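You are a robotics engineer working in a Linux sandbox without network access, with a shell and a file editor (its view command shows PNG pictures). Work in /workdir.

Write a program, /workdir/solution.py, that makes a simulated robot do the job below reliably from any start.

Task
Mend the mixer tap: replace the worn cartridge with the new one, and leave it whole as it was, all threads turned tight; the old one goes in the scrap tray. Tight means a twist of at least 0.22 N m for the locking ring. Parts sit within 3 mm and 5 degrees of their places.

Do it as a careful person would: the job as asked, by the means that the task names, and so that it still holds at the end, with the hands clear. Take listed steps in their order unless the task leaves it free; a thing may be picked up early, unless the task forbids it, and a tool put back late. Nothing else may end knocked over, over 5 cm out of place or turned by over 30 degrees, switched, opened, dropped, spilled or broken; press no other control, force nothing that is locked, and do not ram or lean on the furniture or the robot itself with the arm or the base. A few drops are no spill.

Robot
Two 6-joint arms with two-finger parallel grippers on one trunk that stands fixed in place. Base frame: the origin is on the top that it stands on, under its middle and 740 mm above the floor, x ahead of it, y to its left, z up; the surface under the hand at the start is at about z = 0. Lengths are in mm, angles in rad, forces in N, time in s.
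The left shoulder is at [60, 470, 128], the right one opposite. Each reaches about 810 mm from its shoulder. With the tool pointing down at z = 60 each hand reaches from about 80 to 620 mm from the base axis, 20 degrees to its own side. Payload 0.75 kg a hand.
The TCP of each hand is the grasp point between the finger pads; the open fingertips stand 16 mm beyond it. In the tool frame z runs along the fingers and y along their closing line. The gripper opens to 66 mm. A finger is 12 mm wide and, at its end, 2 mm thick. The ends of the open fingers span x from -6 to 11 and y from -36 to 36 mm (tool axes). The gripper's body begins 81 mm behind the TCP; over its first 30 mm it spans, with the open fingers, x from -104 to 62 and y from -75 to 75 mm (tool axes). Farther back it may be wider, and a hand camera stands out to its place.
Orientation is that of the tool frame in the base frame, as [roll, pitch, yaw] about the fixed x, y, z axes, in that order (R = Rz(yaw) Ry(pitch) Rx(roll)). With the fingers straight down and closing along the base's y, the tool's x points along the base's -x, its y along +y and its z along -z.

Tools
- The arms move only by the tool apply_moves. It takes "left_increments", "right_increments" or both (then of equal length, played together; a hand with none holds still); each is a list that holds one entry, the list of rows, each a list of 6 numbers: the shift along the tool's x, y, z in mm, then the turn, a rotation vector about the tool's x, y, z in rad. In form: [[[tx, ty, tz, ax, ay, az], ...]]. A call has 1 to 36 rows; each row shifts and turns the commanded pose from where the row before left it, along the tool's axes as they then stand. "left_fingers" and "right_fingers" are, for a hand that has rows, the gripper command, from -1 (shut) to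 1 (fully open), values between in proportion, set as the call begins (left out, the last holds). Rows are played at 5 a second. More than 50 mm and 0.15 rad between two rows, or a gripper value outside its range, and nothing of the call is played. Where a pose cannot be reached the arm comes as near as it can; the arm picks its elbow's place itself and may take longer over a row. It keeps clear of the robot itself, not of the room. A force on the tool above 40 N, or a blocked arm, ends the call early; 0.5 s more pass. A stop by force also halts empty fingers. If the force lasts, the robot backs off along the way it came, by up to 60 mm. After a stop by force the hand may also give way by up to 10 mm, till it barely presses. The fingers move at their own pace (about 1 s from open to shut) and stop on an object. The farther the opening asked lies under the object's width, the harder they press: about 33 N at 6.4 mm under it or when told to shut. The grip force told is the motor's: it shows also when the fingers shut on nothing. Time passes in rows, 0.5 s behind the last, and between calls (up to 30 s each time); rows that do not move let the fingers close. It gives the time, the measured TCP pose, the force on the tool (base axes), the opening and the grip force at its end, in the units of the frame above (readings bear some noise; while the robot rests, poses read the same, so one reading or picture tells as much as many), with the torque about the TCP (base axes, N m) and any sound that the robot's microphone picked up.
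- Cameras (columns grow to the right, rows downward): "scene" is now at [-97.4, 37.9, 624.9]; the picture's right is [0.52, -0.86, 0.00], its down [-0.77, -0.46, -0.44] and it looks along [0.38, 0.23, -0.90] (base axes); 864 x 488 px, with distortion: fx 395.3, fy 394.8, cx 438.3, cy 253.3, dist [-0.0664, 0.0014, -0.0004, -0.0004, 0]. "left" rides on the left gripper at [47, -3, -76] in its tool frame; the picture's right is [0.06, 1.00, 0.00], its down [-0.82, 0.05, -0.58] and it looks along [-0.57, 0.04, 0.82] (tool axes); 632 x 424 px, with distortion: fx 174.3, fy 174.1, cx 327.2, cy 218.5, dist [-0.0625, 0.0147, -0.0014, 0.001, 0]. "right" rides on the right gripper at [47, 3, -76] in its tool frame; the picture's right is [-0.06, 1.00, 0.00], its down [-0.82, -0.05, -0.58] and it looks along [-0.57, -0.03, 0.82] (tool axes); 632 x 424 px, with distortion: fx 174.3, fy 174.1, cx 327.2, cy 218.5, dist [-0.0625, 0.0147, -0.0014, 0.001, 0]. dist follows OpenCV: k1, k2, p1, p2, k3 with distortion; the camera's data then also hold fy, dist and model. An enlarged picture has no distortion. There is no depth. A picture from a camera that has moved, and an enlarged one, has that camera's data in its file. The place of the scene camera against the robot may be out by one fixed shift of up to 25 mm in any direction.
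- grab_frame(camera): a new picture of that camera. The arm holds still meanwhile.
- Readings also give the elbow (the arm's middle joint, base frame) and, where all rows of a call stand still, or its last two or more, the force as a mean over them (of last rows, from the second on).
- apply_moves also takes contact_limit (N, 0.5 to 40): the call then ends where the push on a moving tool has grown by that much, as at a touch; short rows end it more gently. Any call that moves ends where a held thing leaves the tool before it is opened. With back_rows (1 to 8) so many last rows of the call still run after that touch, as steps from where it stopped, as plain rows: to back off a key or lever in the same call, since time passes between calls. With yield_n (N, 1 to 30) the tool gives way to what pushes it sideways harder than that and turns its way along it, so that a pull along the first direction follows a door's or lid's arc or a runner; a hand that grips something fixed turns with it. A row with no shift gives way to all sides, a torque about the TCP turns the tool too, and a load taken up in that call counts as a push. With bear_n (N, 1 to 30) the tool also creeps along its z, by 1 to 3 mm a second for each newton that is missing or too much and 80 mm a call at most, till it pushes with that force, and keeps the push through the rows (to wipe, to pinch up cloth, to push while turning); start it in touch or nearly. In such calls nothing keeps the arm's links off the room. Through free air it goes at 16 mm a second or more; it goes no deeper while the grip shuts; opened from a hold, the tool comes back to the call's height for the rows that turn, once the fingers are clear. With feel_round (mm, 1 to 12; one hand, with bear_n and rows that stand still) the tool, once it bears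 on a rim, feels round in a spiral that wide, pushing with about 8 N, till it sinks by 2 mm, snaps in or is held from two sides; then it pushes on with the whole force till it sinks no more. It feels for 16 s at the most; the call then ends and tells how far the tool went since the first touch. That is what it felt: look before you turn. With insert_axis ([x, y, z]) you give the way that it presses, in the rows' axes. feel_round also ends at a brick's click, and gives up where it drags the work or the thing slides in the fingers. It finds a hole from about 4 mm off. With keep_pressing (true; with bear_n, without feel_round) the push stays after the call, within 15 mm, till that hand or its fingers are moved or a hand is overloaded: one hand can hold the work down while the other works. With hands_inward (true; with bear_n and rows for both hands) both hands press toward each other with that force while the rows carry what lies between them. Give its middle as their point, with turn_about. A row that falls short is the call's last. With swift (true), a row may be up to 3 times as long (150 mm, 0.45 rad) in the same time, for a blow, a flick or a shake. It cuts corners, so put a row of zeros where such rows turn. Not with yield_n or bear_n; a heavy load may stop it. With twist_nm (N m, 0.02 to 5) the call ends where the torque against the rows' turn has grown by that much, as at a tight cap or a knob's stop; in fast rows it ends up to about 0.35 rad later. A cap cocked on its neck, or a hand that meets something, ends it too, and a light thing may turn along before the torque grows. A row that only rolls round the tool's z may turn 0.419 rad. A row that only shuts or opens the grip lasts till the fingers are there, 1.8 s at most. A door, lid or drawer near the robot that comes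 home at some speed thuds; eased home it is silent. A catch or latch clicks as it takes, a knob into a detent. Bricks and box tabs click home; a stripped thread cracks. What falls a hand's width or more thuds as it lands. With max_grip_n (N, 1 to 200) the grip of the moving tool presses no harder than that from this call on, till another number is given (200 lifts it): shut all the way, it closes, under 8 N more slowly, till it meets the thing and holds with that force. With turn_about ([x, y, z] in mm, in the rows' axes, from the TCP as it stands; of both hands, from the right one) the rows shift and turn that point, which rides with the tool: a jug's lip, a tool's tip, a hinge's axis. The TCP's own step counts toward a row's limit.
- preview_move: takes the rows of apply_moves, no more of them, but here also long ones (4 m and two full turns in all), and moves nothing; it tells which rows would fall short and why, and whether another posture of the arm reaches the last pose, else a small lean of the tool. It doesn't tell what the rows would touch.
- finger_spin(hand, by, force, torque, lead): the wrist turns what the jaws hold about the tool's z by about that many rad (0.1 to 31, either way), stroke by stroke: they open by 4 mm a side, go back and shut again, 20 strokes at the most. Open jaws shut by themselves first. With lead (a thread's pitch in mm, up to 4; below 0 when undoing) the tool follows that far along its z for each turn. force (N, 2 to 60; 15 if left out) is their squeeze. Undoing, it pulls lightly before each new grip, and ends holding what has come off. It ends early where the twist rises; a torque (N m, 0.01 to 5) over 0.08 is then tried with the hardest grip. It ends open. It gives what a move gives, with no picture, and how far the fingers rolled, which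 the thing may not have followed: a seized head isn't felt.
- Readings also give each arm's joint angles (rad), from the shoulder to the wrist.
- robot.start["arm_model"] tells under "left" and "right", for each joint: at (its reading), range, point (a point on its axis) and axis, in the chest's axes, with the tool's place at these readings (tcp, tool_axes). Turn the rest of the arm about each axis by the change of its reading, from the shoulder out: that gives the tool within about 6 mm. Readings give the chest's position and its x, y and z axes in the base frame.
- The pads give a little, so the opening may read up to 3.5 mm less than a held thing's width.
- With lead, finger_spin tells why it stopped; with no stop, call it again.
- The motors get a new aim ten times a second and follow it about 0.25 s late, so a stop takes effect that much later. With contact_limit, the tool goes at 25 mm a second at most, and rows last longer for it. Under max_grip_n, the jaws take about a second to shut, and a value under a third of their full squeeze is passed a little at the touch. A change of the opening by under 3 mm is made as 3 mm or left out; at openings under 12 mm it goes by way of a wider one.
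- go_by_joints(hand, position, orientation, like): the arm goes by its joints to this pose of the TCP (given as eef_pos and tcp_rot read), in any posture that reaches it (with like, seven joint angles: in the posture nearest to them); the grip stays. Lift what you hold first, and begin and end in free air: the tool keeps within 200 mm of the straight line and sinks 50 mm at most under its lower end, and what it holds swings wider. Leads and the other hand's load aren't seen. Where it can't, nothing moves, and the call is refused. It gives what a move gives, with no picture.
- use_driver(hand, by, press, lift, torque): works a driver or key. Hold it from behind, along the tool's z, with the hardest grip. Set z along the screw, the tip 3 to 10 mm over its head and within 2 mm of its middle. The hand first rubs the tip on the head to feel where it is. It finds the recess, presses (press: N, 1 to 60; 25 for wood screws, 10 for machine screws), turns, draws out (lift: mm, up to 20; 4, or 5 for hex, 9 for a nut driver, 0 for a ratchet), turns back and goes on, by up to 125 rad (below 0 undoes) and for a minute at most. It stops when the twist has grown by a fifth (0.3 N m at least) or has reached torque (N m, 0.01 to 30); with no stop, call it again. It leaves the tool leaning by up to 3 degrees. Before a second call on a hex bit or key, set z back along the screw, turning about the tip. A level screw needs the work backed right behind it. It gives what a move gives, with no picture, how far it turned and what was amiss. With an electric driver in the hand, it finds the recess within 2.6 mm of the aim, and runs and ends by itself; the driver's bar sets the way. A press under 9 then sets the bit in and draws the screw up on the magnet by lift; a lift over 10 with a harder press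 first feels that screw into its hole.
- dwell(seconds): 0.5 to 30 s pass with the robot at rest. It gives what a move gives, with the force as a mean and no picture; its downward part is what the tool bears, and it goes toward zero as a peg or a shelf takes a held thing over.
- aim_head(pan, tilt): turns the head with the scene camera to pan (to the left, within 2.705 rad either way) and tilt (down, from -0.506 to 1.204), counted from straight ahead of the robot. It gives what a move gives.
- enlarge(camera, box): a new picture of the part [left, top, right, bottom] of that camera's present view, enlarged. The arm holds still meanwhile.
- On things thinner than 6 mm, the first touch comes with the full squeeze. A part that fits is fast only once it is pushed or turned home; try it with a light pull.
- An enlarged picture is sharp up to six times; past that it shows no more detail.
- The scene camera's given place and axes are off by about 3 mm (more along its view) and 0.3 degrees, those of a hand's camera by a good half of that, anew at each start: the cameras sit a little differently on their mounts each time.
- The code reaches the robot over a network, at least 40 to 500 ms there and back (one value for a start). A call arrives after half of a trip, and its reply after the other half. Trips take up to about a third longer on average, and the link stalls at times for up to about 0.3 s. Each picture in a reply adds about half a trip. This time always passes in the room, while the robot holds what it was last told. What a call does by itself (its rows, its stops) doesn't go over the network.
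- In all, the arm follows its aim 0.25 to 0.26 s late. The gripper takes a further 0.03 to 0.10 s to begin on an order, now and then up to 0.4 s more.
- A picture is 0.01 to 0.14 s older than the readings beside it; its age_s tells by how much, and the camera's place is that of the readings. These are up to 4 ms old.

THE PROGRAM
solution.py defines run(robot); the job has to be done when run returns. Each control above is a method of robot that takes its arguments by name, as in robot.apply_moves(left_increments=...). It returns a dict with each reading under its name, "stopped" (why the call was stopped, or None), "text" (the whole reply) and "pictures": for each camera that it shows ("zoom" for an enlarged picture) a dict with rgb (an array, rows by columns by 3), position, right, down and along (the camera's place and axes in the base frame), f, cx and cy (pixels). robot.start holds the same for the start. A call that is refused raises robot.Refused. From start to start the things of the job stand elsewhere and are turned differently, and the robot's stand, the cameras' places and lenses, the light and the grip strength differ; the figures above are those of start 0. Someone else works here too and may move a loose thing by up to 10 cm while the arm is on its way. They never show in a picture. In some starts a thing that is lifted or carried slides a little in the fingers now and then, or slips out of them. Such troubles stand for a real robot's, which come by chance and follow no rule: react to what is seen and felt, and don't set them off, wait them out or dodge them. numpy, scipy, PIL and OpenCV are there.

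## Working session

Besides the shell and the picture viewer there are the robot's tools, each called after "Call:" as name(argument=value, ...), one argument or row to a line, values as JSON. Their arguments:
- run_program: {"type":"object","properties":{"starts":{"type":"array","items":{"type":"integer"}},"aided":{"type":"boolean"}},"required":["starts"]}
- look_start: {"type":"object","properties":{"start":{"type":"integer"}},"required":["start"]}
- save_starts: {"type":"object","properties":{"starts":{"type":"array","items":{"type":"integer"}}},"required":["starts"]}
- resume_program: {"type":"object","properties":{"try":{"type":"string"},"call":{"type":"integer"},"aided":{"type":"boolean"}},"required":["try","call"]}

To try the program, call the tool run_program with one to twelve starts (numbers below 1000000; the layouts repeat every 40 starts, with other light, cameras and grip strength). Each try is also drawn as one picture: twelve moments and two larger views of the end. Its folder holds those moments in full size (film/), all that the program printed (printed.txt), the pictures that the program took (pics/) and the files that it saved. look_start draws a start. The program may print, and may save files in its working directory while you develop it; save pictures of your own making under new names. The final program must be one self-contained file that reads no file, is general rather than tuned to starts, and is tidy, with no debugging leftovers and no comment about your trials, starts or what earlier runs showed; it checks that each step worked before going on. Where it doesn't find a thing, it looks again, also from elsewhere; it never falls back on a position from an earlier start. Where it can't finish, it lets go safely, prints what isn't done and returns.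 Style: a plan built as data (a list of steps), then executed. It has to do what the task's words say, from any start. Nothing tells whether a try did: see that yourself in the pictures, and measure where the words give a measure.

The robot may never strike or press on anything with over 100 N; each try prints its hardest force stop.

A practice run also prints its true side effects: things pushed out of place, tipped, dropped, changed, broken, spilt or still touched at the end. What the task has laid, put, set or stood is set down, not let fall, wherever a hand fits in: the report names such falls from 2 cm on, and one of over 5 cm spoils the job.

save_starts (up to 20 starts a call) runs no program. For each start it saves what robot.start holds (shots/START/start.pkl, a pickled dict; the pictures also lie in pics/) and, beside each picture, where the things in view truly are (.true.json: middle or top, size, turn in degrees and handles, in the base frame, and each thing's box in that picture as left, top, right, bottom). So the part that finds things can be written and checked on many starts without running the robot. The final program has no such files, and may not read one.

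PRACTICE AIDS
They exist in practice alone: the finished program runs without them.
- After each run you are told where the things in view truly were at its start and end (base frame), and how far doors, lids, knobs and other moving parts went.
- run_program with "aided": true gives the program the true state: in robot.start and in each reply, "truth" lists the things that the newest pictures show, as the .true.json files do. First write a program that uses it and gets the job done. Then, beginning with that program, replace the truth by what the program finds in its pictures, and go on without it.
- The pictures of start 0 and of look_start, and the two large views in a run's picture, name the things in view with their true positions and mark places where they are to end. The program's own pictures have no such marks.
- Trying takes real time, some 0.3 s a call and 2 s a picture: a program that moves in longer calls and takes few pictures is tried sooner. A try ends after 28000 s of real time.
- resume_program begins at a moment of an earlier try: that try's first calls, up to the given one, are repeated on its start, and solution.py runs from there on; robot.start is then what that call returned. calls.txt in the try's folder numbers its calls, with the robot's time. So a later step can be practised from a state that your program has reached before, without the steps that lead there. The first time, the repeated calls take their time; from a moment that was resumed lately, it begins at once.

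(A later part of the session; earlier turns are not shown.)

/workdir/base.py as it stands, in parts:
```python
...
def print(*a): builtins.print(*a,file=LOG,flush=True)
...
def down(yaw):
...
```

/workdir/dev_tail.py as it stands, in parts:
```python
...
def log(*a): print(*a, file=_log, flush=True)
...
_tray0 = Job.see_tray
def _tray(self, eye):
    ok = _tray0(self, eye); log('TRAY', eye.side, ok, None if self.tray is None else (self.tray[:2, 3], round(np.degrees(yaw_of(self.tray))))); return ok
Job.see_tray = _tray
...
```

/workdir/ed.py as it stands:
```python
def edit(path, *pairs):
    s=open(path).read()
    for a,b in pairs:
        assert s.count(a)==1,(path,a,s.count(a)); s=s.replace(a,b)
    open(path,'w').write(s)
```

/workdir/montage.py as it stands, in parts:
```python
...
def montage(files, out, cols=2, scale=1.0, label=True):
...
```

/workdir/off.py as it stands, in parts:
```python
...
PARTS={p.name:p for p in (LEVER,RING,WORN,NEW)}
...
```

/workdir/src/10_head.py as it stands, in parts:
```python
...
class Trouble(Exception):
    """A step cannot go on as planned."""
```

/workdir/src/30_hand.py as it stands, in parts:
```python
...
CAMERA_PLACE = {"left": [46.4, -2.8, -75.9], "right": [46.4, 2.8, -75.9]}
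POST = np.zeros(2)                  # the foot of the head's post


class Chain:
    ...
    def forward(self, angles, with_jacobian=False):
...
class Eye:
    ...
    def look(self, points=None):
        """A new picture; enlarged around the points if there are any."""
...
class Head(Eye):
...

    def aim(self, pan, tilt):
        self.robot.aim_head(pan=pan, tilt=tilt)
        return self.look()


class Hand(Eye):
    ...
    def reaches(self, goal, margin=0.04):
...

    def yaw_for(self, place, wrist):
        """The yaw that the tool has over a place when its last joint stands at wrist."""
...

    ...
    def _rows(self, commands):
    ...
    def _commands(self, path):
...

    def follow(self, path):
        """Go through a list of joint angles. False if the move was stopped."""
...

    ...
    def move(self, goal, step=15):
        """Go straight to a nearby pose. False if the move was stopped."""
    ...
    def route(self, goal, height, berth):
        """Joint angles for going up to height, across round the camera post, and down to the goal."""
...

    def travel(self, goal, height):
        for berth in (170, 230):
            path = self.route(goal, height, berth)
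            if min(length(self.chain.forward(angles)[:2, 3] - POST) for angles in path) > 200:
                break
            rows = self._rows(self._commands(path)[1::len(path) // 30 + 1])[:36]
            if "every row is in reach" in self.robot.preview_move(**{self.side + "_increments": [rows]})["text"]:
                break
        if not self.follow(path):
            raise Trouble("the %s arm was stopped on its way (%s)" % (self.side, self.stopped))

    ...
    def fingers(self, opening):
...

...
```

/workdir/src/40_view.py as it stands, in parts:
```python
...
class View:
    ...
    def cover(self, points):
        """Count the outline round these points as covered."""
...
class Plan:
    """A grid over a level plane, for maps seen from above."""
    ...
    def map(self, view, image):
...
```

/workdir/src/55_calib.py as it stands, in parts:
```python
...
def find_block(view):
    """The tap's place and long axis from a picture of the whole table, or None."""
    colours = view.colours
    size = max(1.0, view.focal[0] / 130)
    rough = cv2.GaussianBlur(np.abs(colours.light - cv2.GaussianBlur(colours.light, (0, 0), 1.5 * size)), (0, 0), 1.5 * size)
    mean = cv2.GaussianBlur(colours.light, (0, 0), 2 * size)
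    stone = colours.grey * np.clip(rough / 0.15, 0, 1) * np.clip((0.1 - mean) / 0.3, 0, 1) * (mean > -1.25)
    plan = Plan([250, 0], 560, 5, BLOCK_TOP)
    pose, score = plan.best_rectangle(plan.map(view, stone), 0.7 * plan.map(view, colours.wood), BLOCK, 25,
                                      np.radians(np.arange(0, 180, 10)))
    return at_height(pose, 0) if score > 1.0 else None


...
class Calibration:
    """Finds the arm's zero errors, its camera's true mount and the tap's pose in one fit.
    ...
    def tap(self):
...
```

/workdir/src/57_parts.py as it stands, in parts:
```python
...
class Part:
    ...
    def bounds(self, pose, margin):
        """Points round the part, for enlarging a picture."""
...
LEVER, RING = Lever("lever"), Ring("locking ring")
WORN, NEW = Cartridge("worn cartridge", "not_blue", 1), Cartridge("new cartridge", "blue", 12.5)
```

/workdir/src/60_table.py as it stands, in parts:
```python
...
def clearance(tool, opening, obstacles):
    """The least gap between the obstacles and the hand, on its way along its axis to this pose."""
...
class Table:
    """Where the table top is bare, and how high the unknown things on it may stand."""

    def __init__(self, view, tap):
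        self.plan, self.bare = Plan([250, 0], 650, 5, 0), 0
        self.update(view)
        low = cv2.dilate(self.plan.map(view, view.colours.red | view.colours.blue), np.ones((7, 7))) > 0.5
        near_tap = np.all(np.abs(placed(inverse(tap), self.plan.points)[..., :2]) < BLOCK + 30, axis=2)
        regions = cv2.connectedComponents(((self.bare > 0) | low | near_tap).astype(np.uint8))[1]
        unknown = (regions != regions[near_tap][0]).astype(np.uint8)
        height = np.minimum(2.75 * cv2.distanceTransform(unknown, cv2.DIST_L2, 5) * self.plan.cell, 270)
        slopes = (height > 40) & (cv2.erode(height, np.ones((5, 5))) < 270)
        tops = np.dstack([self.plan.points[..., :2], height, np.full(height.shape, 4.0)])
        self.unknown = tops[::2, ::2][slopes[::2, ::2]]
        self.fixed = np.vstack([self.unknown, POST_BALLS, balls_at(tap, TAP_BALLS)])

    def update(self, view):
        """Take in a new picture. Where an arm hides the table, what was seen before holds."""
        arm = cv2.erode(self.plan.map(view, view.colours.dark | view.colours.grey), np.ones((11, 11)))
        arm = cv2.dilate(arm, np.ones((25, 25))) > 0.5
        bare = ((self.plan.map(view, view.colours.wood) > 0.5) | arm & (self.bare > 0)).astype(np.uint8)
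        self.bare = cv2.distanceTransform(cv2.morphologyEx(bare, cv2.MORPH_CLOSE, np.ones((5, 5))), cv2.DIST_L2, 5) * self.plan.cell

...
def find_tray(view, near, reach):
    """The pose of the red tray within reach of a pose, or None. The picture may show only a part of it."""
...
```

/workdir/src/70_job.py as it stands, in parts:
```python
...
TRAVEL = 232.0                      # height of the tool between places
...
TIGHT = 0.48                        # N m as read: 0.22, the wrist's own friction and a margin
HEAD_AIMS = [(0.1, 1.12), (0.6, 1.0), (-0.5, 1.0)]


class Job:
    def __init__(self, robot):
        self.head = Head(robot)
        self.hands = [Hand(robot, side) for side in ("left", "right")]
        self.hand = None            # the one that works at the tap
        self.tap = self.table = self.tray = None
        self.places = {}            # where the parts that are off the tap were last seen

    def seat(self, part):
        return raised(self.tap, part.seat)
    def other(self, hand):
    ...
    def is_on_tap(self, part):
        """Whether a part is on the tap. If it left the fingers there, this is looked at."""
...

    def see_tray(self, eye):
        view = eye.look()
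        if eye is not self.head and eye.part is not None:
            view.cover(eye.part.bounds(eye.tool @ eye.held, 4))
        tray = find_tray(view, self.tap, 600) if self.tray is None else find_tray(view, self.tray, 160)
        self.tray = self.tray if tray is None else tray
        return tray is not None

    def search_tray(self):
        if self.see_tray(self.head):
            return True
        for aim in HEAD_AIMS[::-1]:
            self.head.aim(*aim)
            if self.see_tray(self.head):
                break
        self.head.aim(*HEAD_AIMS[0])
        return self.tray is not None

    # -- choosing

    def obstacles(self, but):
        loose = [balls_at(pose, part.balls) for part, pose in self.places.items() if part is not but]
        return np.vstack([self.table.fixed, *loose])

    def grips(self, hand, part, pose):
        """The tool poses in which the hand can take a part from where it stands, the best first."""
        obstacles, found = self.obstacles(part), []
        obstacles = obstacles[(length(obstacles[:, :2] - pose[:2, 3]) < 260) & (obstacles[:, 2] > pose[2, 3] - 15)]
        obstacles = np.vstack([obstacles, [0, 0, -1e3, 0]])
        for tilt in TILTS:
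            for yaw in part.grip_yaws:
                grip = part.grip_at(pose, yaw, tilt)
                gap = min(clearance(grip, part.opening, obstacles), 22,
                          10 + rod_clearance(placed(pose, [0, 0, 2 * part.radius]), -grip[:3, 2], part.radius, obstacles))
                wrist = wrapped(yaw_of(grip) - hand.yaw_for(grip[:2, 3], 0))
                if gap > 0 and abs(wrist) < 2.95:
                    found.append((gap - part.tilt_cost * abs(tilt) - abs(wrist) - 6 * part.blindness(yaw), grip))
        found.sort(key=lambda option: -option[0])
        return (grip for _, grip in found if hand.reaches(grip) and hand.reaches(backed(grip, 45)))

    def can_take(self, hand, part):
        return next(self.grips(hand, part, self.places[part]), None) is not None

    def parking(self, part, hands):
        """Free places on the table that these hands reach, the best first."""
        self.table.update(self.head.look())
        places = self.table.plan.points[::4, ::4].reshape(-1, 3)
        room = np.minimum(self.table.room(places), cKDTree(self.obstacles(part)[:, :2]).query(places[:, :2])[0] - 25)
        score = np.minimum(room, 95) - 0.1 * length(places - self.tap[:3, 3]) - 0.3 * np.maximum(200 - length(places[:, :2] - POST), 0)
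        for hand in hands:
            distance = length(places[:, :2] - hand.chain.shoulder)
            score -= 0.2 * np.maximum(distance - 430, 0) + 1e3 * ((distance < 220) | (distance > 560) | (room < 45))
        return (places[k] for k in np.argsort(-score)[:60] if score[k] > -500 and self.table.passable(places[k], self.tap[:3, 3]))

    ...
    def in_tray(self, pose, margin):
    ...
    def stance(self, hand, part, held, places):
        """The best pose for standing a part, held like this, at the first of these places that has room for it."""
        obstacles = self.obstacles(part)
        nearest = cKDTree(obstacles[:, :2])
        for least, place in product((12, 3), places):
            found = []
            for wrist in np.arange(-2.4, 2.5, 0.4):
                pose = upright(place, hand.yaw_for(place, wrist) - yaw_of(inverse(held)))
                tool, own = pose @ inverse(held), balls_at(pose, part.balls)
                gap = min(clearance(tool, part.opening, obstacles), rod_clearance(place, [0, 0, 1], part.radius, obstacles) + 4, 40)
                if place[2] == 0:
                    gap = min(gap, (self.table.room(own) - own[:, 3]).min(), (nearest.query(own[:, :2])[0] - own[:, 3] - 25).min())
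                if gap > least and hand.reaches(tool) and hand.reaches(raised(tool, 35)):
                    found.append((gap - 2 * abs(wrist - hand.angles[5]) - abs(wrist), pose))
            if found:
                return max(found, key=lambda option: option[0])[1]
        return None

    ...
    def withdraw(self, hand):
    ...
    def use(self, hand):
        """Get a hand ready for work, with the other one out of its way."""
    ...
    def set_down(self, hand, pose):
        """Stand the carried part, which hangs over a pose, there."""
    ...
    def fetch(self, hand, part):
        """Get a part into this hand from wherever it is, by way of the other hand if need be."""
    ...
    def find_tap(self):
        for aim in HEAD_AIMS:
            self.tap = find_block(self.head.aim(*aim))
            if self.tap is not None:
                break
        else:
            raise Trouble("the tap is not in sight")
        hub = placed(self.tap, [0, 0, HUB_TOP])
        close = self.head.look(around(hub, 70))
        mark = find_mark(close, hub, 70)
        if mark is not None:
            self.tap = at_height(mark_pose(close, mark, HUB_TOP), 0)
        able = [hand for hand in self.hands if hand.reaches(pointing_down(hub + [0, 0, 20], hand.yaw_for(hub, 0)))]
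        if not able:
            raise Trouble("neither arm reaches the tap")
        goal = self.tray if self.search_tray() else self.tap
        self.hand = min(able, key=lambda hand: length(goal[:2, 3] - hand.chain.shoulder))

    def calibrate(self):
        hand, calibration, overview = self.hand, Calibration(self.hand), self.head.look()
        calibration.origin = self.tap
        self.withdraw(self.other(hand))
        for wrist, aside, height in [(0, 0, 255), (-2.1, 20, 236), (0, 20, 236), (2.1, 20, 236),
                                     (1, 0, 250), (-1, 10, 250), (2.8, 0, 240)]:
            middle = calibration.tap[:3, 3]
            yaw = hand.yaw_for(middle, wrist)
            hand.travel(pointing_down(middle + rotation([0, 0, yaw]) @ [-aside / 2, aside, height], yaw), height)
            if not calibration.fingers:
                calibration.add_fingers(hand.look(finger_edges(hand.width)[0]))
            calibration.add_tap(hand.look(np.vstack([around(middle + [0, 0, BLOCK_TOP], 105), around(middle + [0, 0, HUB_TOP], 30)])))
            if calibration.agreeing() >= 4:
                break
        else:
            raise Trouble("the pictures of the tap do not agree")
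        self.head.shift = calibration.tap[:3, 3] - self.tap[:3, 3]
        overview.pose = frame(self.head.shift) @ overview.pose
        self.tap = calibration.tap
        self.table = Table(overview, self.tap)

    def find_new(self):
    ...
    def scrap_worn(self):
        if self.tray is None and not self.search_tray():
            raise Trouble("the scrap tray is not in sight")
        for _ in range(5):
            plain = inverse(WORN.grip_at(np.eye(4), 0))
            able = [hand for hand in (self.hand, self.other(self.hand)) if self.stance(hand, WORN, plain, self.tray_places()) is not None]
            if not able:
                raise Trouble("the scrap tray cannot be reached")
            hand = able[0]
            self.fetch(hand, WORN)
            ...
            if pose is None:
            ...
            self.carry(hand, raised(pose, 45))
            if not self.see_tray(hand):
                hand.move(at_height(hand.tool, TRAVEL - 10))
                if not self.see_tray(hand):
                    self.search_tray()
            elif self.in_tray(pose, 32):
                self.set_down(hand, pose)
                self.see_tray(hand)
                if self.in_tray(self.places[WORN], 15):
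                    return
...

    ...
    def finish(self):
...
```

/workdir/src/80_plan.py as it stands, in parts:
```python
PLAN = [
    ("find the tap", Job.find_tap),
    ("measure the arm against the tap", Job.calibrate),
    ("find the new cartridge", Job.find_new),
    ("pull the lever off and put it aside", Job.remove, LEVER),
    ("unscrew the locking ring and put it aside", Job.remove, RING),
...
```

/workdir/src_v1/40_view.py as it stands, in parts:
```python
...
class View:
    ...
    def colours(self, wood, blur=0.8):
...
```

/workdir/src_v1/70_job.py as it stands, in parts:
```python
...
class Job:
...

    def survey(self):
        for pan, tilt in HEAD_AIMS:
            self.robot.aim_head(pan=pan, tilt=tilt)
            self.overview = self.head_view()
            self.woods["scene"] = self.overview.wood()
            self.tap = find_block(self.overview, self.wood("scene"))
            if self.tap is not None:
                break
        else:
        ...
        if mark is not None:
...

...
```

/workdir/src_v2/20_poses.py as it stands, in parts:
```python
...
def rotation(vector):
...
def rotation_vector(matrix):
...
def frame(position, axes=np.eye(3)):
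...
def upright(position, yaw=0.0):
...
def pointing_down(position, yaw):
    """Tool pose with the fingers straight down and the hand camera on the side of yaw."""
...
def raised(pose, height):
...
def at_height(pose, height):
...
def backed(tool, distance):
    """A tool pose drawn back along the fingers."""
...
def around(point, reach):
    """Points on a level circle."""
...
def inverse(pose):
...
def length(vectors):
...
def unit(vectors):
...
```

```bash
cd /workdir; cp -r src src_v3; python3 - <<'E'
from ed import edit
edit('src/30_hand.py',
('''POST = np.zeros(2)                  # the foot of the head's post
''','''POST = np.zeros(2)                  # the foot of the head's post
HEAD_AIMS = [(1.1, 1.2), (-1.1, 1.2), (0.1, 1.12)]
'''),
('''    def aim(self, pan, tilt):
        self.robot.aim_head(pan=pan, tilt=tilt)
        return self.look()
''','''    def survey(self):
        """Pictures of the whole table, the one straight ahead first."""
        views = []
        for pan, tilt in HEAD_AIMS:
            self.robot.aim_head(pan=pan, tilt=tilt)
            views.insert(0, self.look())
        return views
'''),
('''    def travel(self, goal, height):
        for berth in (170, 230):
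            path = self.route(goal, height, berth)
            if min(length(self.chain.forward(angles)[:2, 3] - POST) for angles in path) > 200:
                break
            rows = self._rows(self._commands(path)[1::len(path) // 30 + 1])[:36]
            if "every row is in reach" in self.robot.preview_move(**{self.side + "_increments": [rows]})["text"]:
                break
        if not self.follow(path):
''','''    def clears_robot(self, path):
        """Whether the hand keeps clear of the robot itself on a path."""
        commands = [self.command, *self._commands(path)[::-(len(path) // 36 + 1)][::-1]]
        places = np.array(commands)[1:, :2, 3]
        if length(places - POST).min() > 200 and length(places - self.chain.shoulder).min() > 260:
            return True
        rows = [np.r_[step[:3, 3], rotation_vector(step)].tolist() for step in np.linalg.inv(commands[:-1]) @ commands[1:]]
        return "every row is in reach" in self.robot.preview_move(**{self.side + "_increments": [rows]})["text"]

    def travel(self, goal, height):
        path = self.route(goal, height, 170)
        if not self.follow(path if self.clears_robot(path) else self.route(goal, height, 230)):
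'''))
edit('src/55_calib.py',
('''    """The tap's place and long axis from a picture of the whole table, or None."""''','''    """The pose in a picture of the table that looks most like the tap's stone block, and a score for it."""'''),
('''(mean > -1.25)''','''(mean > -1.5)'''),
('''    return at_height(pose, 0) if score > 1.0 else None''','''    return at_height(pose, 0), score'''))
edit('src/60_table.py',
('''    def __init__(self, view, tap):
        self.plan, self.bare = Plan([250, 0], 650, 5, 0), 0
        self.update(view)
        low = cv2.dilate(self.plan.map(view, view.colours.red | view.colours.blue), np.ones((7, 7))) > 0.5
''','''    def __init__(self, views, tap):
        self.plan, self.bare, self.first = Plan([250, 0], 650, 5, 0), 0, views
        self.update(views)
        low = cv2.dilate(self._seen(views, "red", "blue"), np.ones((7, 7)))
'''),
('''((self.bare > 0) | low | near_tap).astype(np.uint8)''','''low | (self.bare > 0) | near_tap'''),
('''    def update(self, view):
        """Take in a new picture. Where an arm hides the table, what was seen before holds."""
        arm = cv2.erode(self.plan.map(view, view.colours.dark | view.colours.grey), np.ones((11, 11)))
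        arm = cv2.dilate(arm, np.ones((25, 25))) > 0.5
        bare = ((self.plan.map(view, view.colours.wood) > 0.5) | arm & (self.bare > 0)).astype(np.uint8)
''','''    def _seen(self, views, *colours):
        """Where one of the pictures shows one of these colours."""
        maps = [self.plan.map(view, getattr(view.colours, colour)) for view, colour in product(views, colours)]
        return (np.max(maps, axis=0) > 0.5).astype(np.uint8)

    def update(self, views):
        """Take in new pictures. Where an arm hides the table, what was seen before holds."""
        arm = cv2.dilate(cv2.erode(self._seen(views, "dark", "grey"), np.ones((13, 13))), np.ones((25, 25)))
        bare = self._seen(views, "wood") | arm & (self.bare > 0)
'''))
edit('src/70_job.py',
('''HEAD_AIMS = [(0.1, 1.12), (0.6, 1.0), (-0.5, 1.0)]
''',''),
('''    def see_tray(self, eye):
        view = eye.look()
        if eye is not self.head and eye.part is not None:
            view.cover(eye.part.bounds(eye.tool @ eye.held, 4))
        tray = find_tray(view, self.tap, 600) if self.tray is None else find_tray(view, self.tray, 160)
        self.tray = self.tray if tray is None else tray
        return tray is not None

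    def search_tray(self):
        if self.see_tray(self.head):
            return True
        for aim in HEAD_AIMS[::-1]:
            self.head.aim(*aim)
            if self.see_tray(self.head):
                break
        self.head.aim(*HEAD_AIMS[0])
        return self.tray is not None
''','''    def see_tray(self, views):
        for view in views:
            tray = find_tray(view, self.tap, 600) if self.tray is None else find_tray(view, self.tray, 160)
            if tray is not None:
                self.tray = tray
                return True
        return False
'''),
('''self.table.update(self.head.look())''','''self.table.update(self.head.survey())'''),
('''        return (grip for _, grip in found if hand.reaches(grip) and hand.reaches(backed(grip, 45)))''',
'''        return (grip for _, grip in found if hand.reaches(grip) and hand.reaches(backed(grip, 45))
                and hand.clears_robot(hand.route(grip, TRAVEL, 230)))'''),
('''        for aim in HEAD_AIMS:
            self.tap = find_block(self.head.aim(*aim))
            if self.tap is not None:
                break
        else:
            raise Trouble("the tap is not in sight")
''','''        views = self.head.survey()
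        self.tap, score = max(map(find_block, views), key=lambda sighting: sighting[1])
        if score < 0.85:
            raise Trouble("the tap is not in sight")
'''),
('''self.tray if self.search_tray() else self.tap''','''self.tray if self.see_tray(views) else self.tap'''),
('''        hand, calibration, overview = self.hand, Calibration(self.hand), self.head.look()
        calibration.origin = self.tap
        self.withdraw(self.other(hand))
''','''        self.finish()
        hand, calibration, overviews = self.hand, Calibration(self.hand), self.head.survey()
        calibration.origin = self.tap
'''),
('''        overview.pose = frame(self.head.shift) @ overview.pose
        self.tap = calibration.tap
        self.table = Table(overview, self.tap)
''','''        for view in overviews:
            view.pose = frame(self.head.shift) @ view.pose
        self.tap = calibration.tap
        self.table = Table(overviews, self.tap)
'''),
('''        if self.tray is None and not self.search_tray():''','''        if self.tray is None and not self.see_tray(self.head.survey()):'''),
('''            if not self.see_tray(hand):
                hand.move(at_height(hand.tool, TRAVEL - 10))
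                if not self.see_tray(hand):
                    self.search_tray()
            elif self.in_tray(pose, 32):
                self.set_down(hand, pose)
                self.see_tray(hand)
''','''            if not self.see_tray([hand.look()]):
                hand.move(at_height(hand.tool, TRAVEL - 10))
                if not self.see_tray([hand.look()]):
                    self.see_tray(self.head.survey())
            elif self.in_tray(pose, 32):
                self.set_down(hand, pose)
                self.see_tray([hand.look()])
'''))
E
grep -n "cover(" src/*.py; grep -n "def view_of" -A8 src/30_hand.py | tail -10
```

```text
src/40_view.py:50:    def cover(self, points):
--
162:    def view_of(self, picture):
163-        angles = self.chain.solve(inverse(self.stated_error) @ stated_pose(picture) @ inverse(self.stated_mount), self.angles)
164-        view = View(picture, None)
165-        view.angles = self.angles if angles is None else angles
166-        view.pose = self.true.forward(view.angles) @ self.mount
167-        view.covered = finger_mask(view, self)
168-        return view
169-
170-    def level_by(self, seen):
```

```bash
cd /workdir; python3 - <<'E'
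from ed import edit
edit('src/70_job.py',
('''    # -- choosing
''','''    def see_tray_under(self, hand):
        view = hand.look()
        if hand.part is not None:
            view.cover(hand.part.bounds(hand.tool @ hand.held, 4))
        return self.see_tray([view])

    # -- choosing
'''),
('''            if not self.see_tray([hand.look()]):
                hand.move(at_height(hand.tool, TRAVEL - 10))
                if not self.see_tray([hand.look()]):
''','''            if not self.see_tray_under(hand):
                hand.move(at_height(hand.tool, TRAVEL - 10))
                if not self.see_tray_under(hand):
'''),
('''                self.see_tray([hand.look()])
''','''                self.see_tray_under(hand)
'''),
('''    def can_take(self, hand, part):
''','''    def can_take(self, hand, part):
        self.use(hand)
'''),
('''                if gap > least and hand.reaches(tool) and hand.reaches(raised(tool, 35)):
                    found.append((gap - 2 * abs(wrist - hand.angles[5]) - abs(wrist), pose))
            if found:
                return max(found, key=lambda option: option[0])[1]
''','''                if gap > least:
                    found.append((gap - 2 * abs(wrist - hand.angles[5]) - abs(wrist), pose))
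            for pose in best_first(found):
                if hand.gets_to(pose @ inverse(held), TRAVEL):
                    return pose
'''),
('''        found.sort(key=lambda option: -option[0])
        return (grip for _, grip in found if hand.reaches(grip) and hand.reaches(backed(grip, 45))
                and hand.clears_robot(hand.route(grip, TRAVEL, 230)))''','''        return (grip for grip in best_first(found) if hand.gets_to(grip, TRAVEL))'''),
('''class Job:
''','''def best_first(options):
    """The things in pairs of a score and a thing, from the highest score down."""
    return [thing for _, thing in sorted(options, key=lambda option: -option[0])]


class Job:
'''))
edit('src/30_hand.py',
('''    def travel(self, goal, height):
''','''    def gets_to(self, goal, height):
        try:
            return self.reaches(goal) and self.reaches(backed(goal, 45)) and self.clears_robot(self.route(goal, height, 230))
        except Trouble:
            return False

    def travel(self, goal, height):
'''))
edit('dev_tail.py',('''def _tray(self, eye):
    ok = _tray0(self, eye); log('TRAY', eye.side, ok,''','''def _tray(self, views):
    ok = _tray0(self, views); log('TRAY', len(views), ok,'''))
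E
cat > dev_drop.py <<'E'

# ================= development: drop parts to collect pictures of fallen ones
_rng = np.random.default_rng(int(_time.time() * 1000) % 100000)
TRUE_NAMES = {'lever': 'tap lever'}
def drop(job, part, where=None):
    hand = job.hand
    job.fetch(hand, part)
    kind = _rng.random()
    if job.is_on_tap(part) or length((hand.tool - job.tap)[:2, 3]) < 20 and kind < 0.45:
        place = np.r_[job.tap[:2, 3] + _rng.normal(0, 12, 2), 0]; height = TRAVEL; tilt = 0.1
    else:
        places = list(job.parking(part, [hand])); place = places[_rng.integers(len(places))]; height = _rng.uniform(150, 232); tilt = _rng.uniform(0.1, 0.6)
    tool = pointing_down([*place[:2], height], hand.yaw_for(place, _rng.uniform(-1.5, 1.5))) @ frame([0, 0, 0], rotation(np.r_[unit(_rng.normal(0, 1, 2)) * tilt, 0]))
    hand.travel(tool, TRAVEL)
    hand.fingers(66); hand.robot.dwell(seconds=1.5); log('DROP', part.name, place, height, tilt)
    job.places[part], hand.part = upright([*hand.tool[:2, 3], 0]), None
    hand.travel(pointing_down([*place[:2], TRAVEL + 10], hand.yaw_for(place, 0)), TRAVEL + 10)
def photograph(job, part):
    job.finish(); job.head.survey()
    t = _G['truth'][TRUE_NAMES.get(part.name, part.name)]; log('TRUE', t)
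    place = np.array(t['centre'], float); place[:2] += job.tap[:2, 3] - _G['tap0']
    hand = min(job.hands, key=lambda h: length(place[:2] - h.chain.shoulder) - 200 * (h is job.hand)); job.use(hand); hand.fingers(66)
    job.places[part] = upright([*place[:2], 0])
    toward = place[:2] - hand.chain.shoulder; nearest = hand.chain.shoulder + unit(toward) * np.clip(length(toward), 230, 520)
    for wrist, height in ((0, TRAVEL), (2, TRAVEL), (-1.5, min(TRAVEL, place[2] + 110))):
        tool = pointing_down([*nearest, height], hand.yaw_for(nearest, wrist))
        if clearance(tool, 66, job.table.fixed) > 5 and hand.gets_to(tool, TRAVEL):
            hand.travel(tool, TRAVEL); log('PHOTO', part.name, _G['n'] + 1); hand.look(); hand.look(around(place, 85 if part is LEVER else 60))
def note_tap(job): _G['tap0'] = np.array(_G['truth']['locking ring']['centre'][:2], float)
PLAN[3:] = [('note', note_tap)] + [step for part in (LEVER, RING, WORN, NEW) for step in (('drop', drop, part), ('photograph', photograph, part))]
ATTEMPTS = 1
E
./build.sh dev_tail.py dev_drop.py
```

```text
1895 solution.py
```

Call:
run_program(
  starts=[120,121,122,123,124,125,126,127,128,129,130,131],
  aided=true,
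)

```text
start 120: the program ran to its end; ended at 390 s after 267 calls; force stops 0; side effects: mx lever on the floor; mx worn was dropped, not set down; mx ring was dropped, not set down; mx lever was dropped, not set down; mx cartridge was dropped, not set down; picture: runs/023_start120/film.png
truly, at the start (base frame, mm): new cartridge middle [401.0, 157.0, 34.0], turned 57.0 degrees; locking ring middle [320.0, 20.0, 141.0], turned -90.0 degrees; tap lever middle [320.0, 58.0, 177.0], turned -90.0 degrees; tray top [227.0, 398.0, 4.0], turned -119.0 degrees; scrap tray middle [227.0, 398.0, 13.0], turned -119.0 degrees; leaflet middle [577.0, 167.0, 133.0], turned -85.0 degrees
truly, at the end (base frame, mm): new cartridge middle [258.0, 277.0, 18.0], turned -111.0 degrees; locking ring middle [183.0, 116.0, 27.0], turned 11.0 degrees; worn cartridge middle [473.0, 6.0, 18.0], turned -24.0 degrees; tray top [227.0, 398.0, 4.0], turned -119.0 degrees; scrap tray middle [227.0, 398.0, 13.0], turned -119.0 degrees; leaflet middle [577.0, 167.0, 133.0], turned -85.0 degrees; shelf stud box middle [110.0, 670.0, 14.0], turned -172.0 degrees
The tap is mended.
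calls 267 clock 389.6 real 439

start 121: the program ran to its end; ended at 331 s after 236 calls; force stops 0; side effects: none; picture: runs/023_start121/film.png
truly, at the start (base frame, mm): new cartridge middle [260.0, -45.0, 34.0], turned 21.0 degrees; locking ring middle [130.0, 130.0, 141.0], turned 90.0 degrees; tap lever middle [130.0, 92.0, 177.0], turned 90.0 degrees; tray top [115.0, -262.0, 4.0], turned 89.0 degrees; shelf stud box middle [340.0, -520.0, 14.0], turned 8.0 degrees; scrap tray middle [115.0, -262.0, 13.0], turned 89.0 degrees
truly, at the end (base frame, mm): new cartridge middle [260.0, -45.0, 34.0], turned 21.0 degrees; locking ring middle [50.0, 332.0, 12.0], turned 43.0 degrees; tap lever middle [-58.0, 273.0, 17.0], turned -67.0 degrees; worn cartridge middle [147.0, 126.0, 158.0], turned -143.0 degrees; tray top [115.0, -262.0, 4.0], turned 89.0 degrees; shelf stud box middle [340.0, -520.0, 14.0], turned 8.0 degrees; scrap tray middle [115.0, -262.0, 13.0], turned 89.0 degrees
Trouble: the new cartridge slipped out.
Not done: drop; photograph.
calls 236 clock 330.8 real 348

start 122: the program ran to its end; ended at 105 s after 64 calls; force stops 0; side effects: none; picture: runs/023_start122/film.png
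truly, at the start (base frame, mm): new cartridge middle [186.0, 109.0, 34.0], turned -157.0 degrees; locking ring middle [320.0, 20.0, 141.0], turned -90.0 degrees; tap lever middle [320.0, 58.0, 177.0], turned -90.0 degrees; tray top [257.0, 315.0, 4.0], turned 1.0 degrees; scrap tray middle [257.0, 315.0, 13.0], turned 1.0 degrees; leaflet middle [578.0, 78.0, 133.0], turned -77.0 degrees
truly, at the end (base frame, mm): new cartridge middle [186.0, 109.0, 34.0], turned -157.0 degrees; locking ring middle [320.0, 20.0, 141.0], turned -90.0 degrees; tap lever middle [440.0, 189.0, 17.0], turned -104.0 degrees; worn cartridge middle [320.0, 20.0, 146.0], turned -90.0 degrees; tray top [257.0, 315.0, 4.0], turned 1.0 degrees; scrap tray middle [257.0, 315.0, 13.0], turned 1.0 degrees; shelf stud box middle [110.0, 670.0, 14.0], turned -172.0 degrees
Trouble: the left arm was stopped on its way (stopped in row 5 (left hand): the held thing left the tool; the commanded pose is now the measured one).
Not done: drop; photograph; drop; photograph; drop; photograph; drop; photograph.
calls 64 clock 105.1 real 210

start 123: the program ran to its end; ended at 389 s after 265 calls; force stops 0; side effects: mx worn was dropped, not set down; mx ring was dropped, not set down; mx cartridge was dropped, not set down; mx lever was dropped, not set down; picture: runs/023_start123/film.png
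truly, at the start (base frame, mm): new cartridge middle [165.0, 53.0, 34.0], turned -118.0 degrees; locking ring middle [320.0, 20.0, 141.0], turned -90.0 degrees; tap lever middle [320.0, 58.0, 177.0], turned -90.0 degrees; tray top [161.0, 272.0, 4.0], turned 89.0 degrees; scrap tray middle [161.0, 272.0, 13.0], turned 89.0 degrees; leaflet middle [552.0, 92.0, 133.0], turned -72.0 degrees
truly, at the end (base frame, mm): new cartridge middle [307.0, 639.0, 18.0], turned 29.0 degrees; locking ring middle [365.0, 442.0, 12.0], turned -10.0 degrees; tap lever middle [315.0, -288.0, 23.0], turned 16.0 degrees; worn cartridge middle [390.0, 315.0, 18.0], turned -100.0 degrees; tray top [161.0, 272.0, 4.0], turned 89.0 degrees; shelf stud box middle [110.0, 670.0, 14.0], turned -172.0 degrees; scrap tray middle [161.0, 272.0, 13.0], turned 89.0 degrees
The tap is mended.
calls 265 clock 389.1 real 448

start 124: the program ran to its end; ended at 301 s after 178 calls; force stops 0; side effects: none; picture: runs/023_start124/film.png
truly, at the start (base frame, mm): new cartridge middle [89.0, 113.0, 34.0], turned 2.0 degrees; locking ring middle [170.0, -30.0, 141.0], turned -90.0 degrees; tap lever middle [170.0, 8.0, 177.0], turned -90.0 degrees; tray top [116.0, 251.0, 4.0], turned -83.0 degrees; scrap tray middle [116.0, 251.0, 13.0], turned -83.0 degrees
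truly, at the end (base frame, mm): new cartridge middle [89.0, 113.0, 34.0], turned 2.0 degrees; locking ring middle [168.0, -41.0, 162.0], turned -79.0 degrees; tap lever middle [29.0, 306.0, 17.0], turned -89.0 degrees; worn cartridge middle [170.0, -30.0, 146.0], turned -90.0 degrees; tray top [145.0, 255.0, 4.0], turned -93.0 degrees; scrap tray middle [145.0, 255.0, 13.0], turned -93.0 degrees
Trouble: the worn cartridge is not to be seen on the tap.
Not done: drop; photograph; drop; photograph.
calls 178 clock 300.6 real 322

start 125: the program ran to its end; ended at 273 s after 154 calls; force stops 0; side effects: none; picture: runs/023_start125/film.png
truly, at the start (base frame, mm): new cartridge middle [102.0, 237.0, 34.0], turned -61.0 degrees; locking ring middle [320.0, 20.0, 141.0], turned -90.0 degrees; tap lever middle [320.0, 58.0, 177.0], turned -90.0 degrees; tray top [287.0, 282.0, 4.0], turned -49.0 degrees; scrap tray middle [287.0, 282.0, 13.0], turned -49.0 degrees
truly, at the end (base frame, mm): new cartridge middle [102.0, 237.0, 34.0], turned -61.0 degrees; locking ring middle [311.0, 14.0, 162.0], turned -68.0 degrees; tap lever middle [269.0, 400.0, 17.0], turned -32.0 degrees; worn cartridge middle [320.0, 20.0, 146.0], turned -91.0 degrees; tray top [286.0, 281.0, 4.0], turned -48.0 degrees; scrap tray middle [286.0, 281.0, 13.0], turned -48.0 degrees; shelf stud box middle [110.0, 670.0, 14.0], turned -172.0 degrees
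Trouble: the worn cartridge is not to be seen on the tap.
Not done: drop; photograph; drop; photograph.
calls 154 clock 272.8 real 334

start 126: the program ran to its end; ended at 536 s after 279 calls; force stops 0; side effects: mx worn was dropped, not set down; mx ring was dropped, not set down; mx lever was dropped, not set down; mx cartridge was dropped, not set down; picture: runs/023_start126/film.png
truly, at the start (base frame, mm): new cartridge middle [169.0, 197.0, 34.0], turned 134.0 degrees; locking ring middle [320.0, 20.0, 141.0], turned -90.0 degrees; tap lever middle [320.0, 58.0, 177.0], turned -90.0 degrees; tray top [310.0, 290.0, 4.0], turned -55.0 degrees; scrap tray middle [310.0, 290.0, 13.0], turned -55.0 degrees
truly, at the end (base frame, mm): new cartridge middle [177.0, 243.0, 18.0], turned -68.0 degrees; locking ring middle [90.0, 21.0, 12.0], turned -161.0 degrees; tap lever middle [494.0, 550.0, 16.0], turned -69.0 degrees; worn cartridge middle [143.0, -30.0, 18.0], turned 94.0 degrees; tray top [310.0, 290.0, 4.0], turned -55.0 degrees; scrap tray middle [310.0, 290.0, 13.0], turned -55.0 degrees; shelf stud box middle [110.0, 670.0, 14.0], turned -172.0 degrees
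The tap is mended.
calls 279 clock 534.1 real 552

start 127: the program ran to its end; ended at 312 s after 174 calls; force stops 0; side effects: none; picture: runs/023_start127/film.png
truly, at the start (base frame, mm): new cartridge middle [67.0, 171.0, 34.0], turned 161.0 degrees; locking ring middle [170.0, -30.0, 141.0], turned -90.0 degrees; tap lever middle [170.0, 8.0, 177.0], turned -90.0 degrees; tray top [202.0, 343.0, 4.0], turned -121.0 degrees; scrap tray middle [202.0, 343.0, 13.0], turned -121.0 degrees
truly, at the end (base frame, mm): new cartridge middle [67.0, 171.0, 34.0], turned 161.0 degrees; locking ring middle [180.0, -25.0, 163.0], turned 8.0 degrees; tap lever middle [43.0, -291.0, 17.0], turned 70.0 degrees; worn cartridge middle [169.0, -30.0, 146.0], turned -88.0 degrees; tray top [202.0, 343.0, 4.0], turned -121.0 degrees; scrap tray middle [202.0, 343.0, 13.0], turned -121.0 degrees
Trouble: the worn cartridge is not to be seen on the tap.
Not done: drop; photograph; drop; photograph.
calls 174 clock 312.2 real 368

start 128: the program ran to its end; ended at 459 s after 297 calls; force stops 0; side effects: mx worn was dropped, not set down; mx lever was dropped, not set down; mx ring was dropped, not set down; picture: runs/023_start128/film.png
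truly, at the start (base frame, mm): new cartridge middle [75.0, 299.0, 34.0], turned -66.0 degrees; locking ring middle [170.0, -30.0, 141.0], turned -90.0 degrees; tap lever middle [170.0, 8.0, 177.0], turned -90.0 degrees; tray top [54.0, 147.0, 4.0], turned -15.0 degrees; leaflet middle [383.0, 68.0, 133.0], turned -75.0 degrees; scrap tray middle [54.0, 147.0, 13.0], turned -15.0 degrees
truly, at the end (base frame, mm): new cartridge middle [397.0, 407.0, 22.0], turned 37.0 degrees; locking ring middle [99.0, 24.0, 50.0], turned -121.0 degrees; tap lever middle [-168.0, 416.0, 23.0], turned -75.0 degrees; worn cartridge middle [-58.0, 156.0, 18.0], turned 114.0 degrees; tray top [57.0, 146.0, 4.0], turned -15.0 degrees; leaflet middle [383.0, 68.0, 133.0], turned -75.0 degrees; scrap tray middle [57.0, 146.0, 13.0], turned -15.0 degrees
The tap is mended.
calls 297 clock 458.2 real 505

start 129: the program ran to its end; ended at 251 s after 150 calls; force stops 0; side effects: none; picture: runs/023_start129/film.png
truly, at the start (base frame, mm): new cartridge middle [60.0, 233.0, 34.0], turned -3.0 degrees; locking ring middle [170.0, -30.0, 141.0], turned -90.0 degrees; tap lever middle [170.0, 8.0, 177.0], turned -90.0 degrees; tray top [217.0, 315.0, 4.0], turned -71.0 degrees; scrap tray middle [217.0, 315.0, 13.0], turned -71.0 degrees
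truly, at the end (base frame, mm): new cartridge middle [60.0, 233.0, 34.0], turned -3.0 degrees; locking ring middle [170.0, -30.0, 147.0], turned -123.0 degrees; tap lever middle [-15.0, -81.0, 17.0], turned 139.0 degrees; worn cartridge middle [170.0, -29.0, 146.0], turned -91.0 degrees; tray top [217.0, 315.0, 4.0], turned -71.0 degrees; leaflet middle [368.0, -61.0, 133.0], turned -95.0 degrees; scrap tray middle [217.0, 315.0, 13.0], turned -71.0 degrees
Trouble: the left arm was stopped on its way (out of reach).
Trouble: the left arm was stopped on its way (out of reach).
Not done: photograph; drop; photograph; drop; photograph.
calls 150 clock 251.0 real 330

start 130: the program ran to its end; ended at 400 s after 256 calls; force stops 0; side effects: mx worn was dropped, not set down; mx cartridge was dropped, not set down; mx ring was dropped, not set down; mx lever was dropped, not set down; picture: runs/023_start130/film.png
truly, at the start (base frame, mm): new cartridge middle [191.0, 194.0, 34.0], turned 179.0 degrees; locking ring middle [220.0, 20.0, 141.0], turned -90.0 degrees; tap lever middle [220.0, 58.0, 177.0], turned -90.0 degrees; tray top [331.0, 407.0, 4.0], turned -59.0 degrees; scrap tray middle [331.0, 407.0, 13.0], turned -59.0 degrees
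truly, at the end (base frame, mm): new cartridge middle [358.0, 290.0, 18.0], turned -15.0 degrees; locking ring middle [29.0, 182.0, 12.0], turned -43.0 degrees; tap lever middle [170.0, -91.0, 37.0], turned -87.0 degrees; worn cartridge middle [66.0, 24.0, 18.0], turned -172.0 degrees; tray top [333.0, 409.0, 4.0], turned -58.0 degrees; scrap tray middle [333.0, 409.0, 13.0], turned -58.0 degrees; leaflet middle [519.0, 76.0, 133.0], turned -76.0 degrees
The tap is mended.
calls 256 clock 398.9 real 451

start 131: the program ran to its end; ended at 461 s after 289 calls; force stops 0; side effects: mx worn was dropped, not set down; mx ring was dropped, not set down; mx lever was dropped, not set down; mx cartridge was dropped, not set down; picture: runs/023_start131/film.png
truly, at the start (base frame, mm): new cartridge middle [191.0, 366.0, 34.0], turned -80.0 degrees; locking ring middle [320.0, 20.0, 141.0], turned -90.0 degrees; tap lever middle [320.0, 58.0, 177.0], turned -90.0 degrees; tray top [326.0, 263.0, 4.0], turned -76.0 degrees; scrap tray middle [326.0, 263.0, 13.0], turned -76.0 degrees; leaflet middle [600.0, 130.0, 133.0], turned -81.0 degrees
truly, at the end (base frame, mm): new cartridge middle [170.0, 266.0, 18.0], turned 148.0 degrees; locking ring middle [61.0, 108.0, 12.0], turned -174.0 degrees; tap lever middle [245.0, 232.0, 30.0], turned -169.0 degrees; worn cartridge middle [28.0, 78.0, 17.0], turned -137.0 degrees; tray top [327.0, 263.0, 4.0], turned -76.0 degrees; scrap tray middle [327.0, 263.0, 13.0], turned -76.0 degrees; shelf stud box middle [110.0, 670.0, 14.0], turned -172.0 degrees; leaflet middle [600.0, 130.0, 133.0], turned -81.0 degrees
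The tap is mended.
calls 289 clock 459.9 real 511
```

```bash
cd /workdir; cat >> off.py <<'E'
def photos(*runs):
    """(run, part, truth, whole view record, zoom view record) of fallen parts"""
    import re,ast
    out=[]
    for d in sorted(d for r in runs for d in glob.glob(f'/workdir/runs/{r}_*')):
        run=os.path.basename(d); V={v['n']:v for v in views(run)}; truth=None
        for l in open(d+'/log.txt'):
            if l.startswith('TRUE'): truth=ast.literal_eval(l[5:])
            m=re.match(r'PHOTO (.*) (\d+)$',l)
            if m and int(m[2])+1 in V: out.append((run,PARTS[m[1]],truth,V[int(m[2])],V[int(m[2])+1]))
    return out
E
cat > t1.py <<'E'
from off import *
P=photos('023'); ims=[]
for run,part,t,w,z in P:
    if part is LEVER:
        im=cv2.imread(z['file']); im=cv2.resize(im[:,100:532],(310,304)); cv2.putText(im,f"{run[-3:]} {z['n']} t{t['tilt']} z{t['centre'][2]}",(4,14),0,0.5,(0,255,255),1); ims.append(im)
print(len(P),len(ims)); montage(ims[:24],'v/a.png',6)
E
python3 t1.py
```

```text
76 25
```

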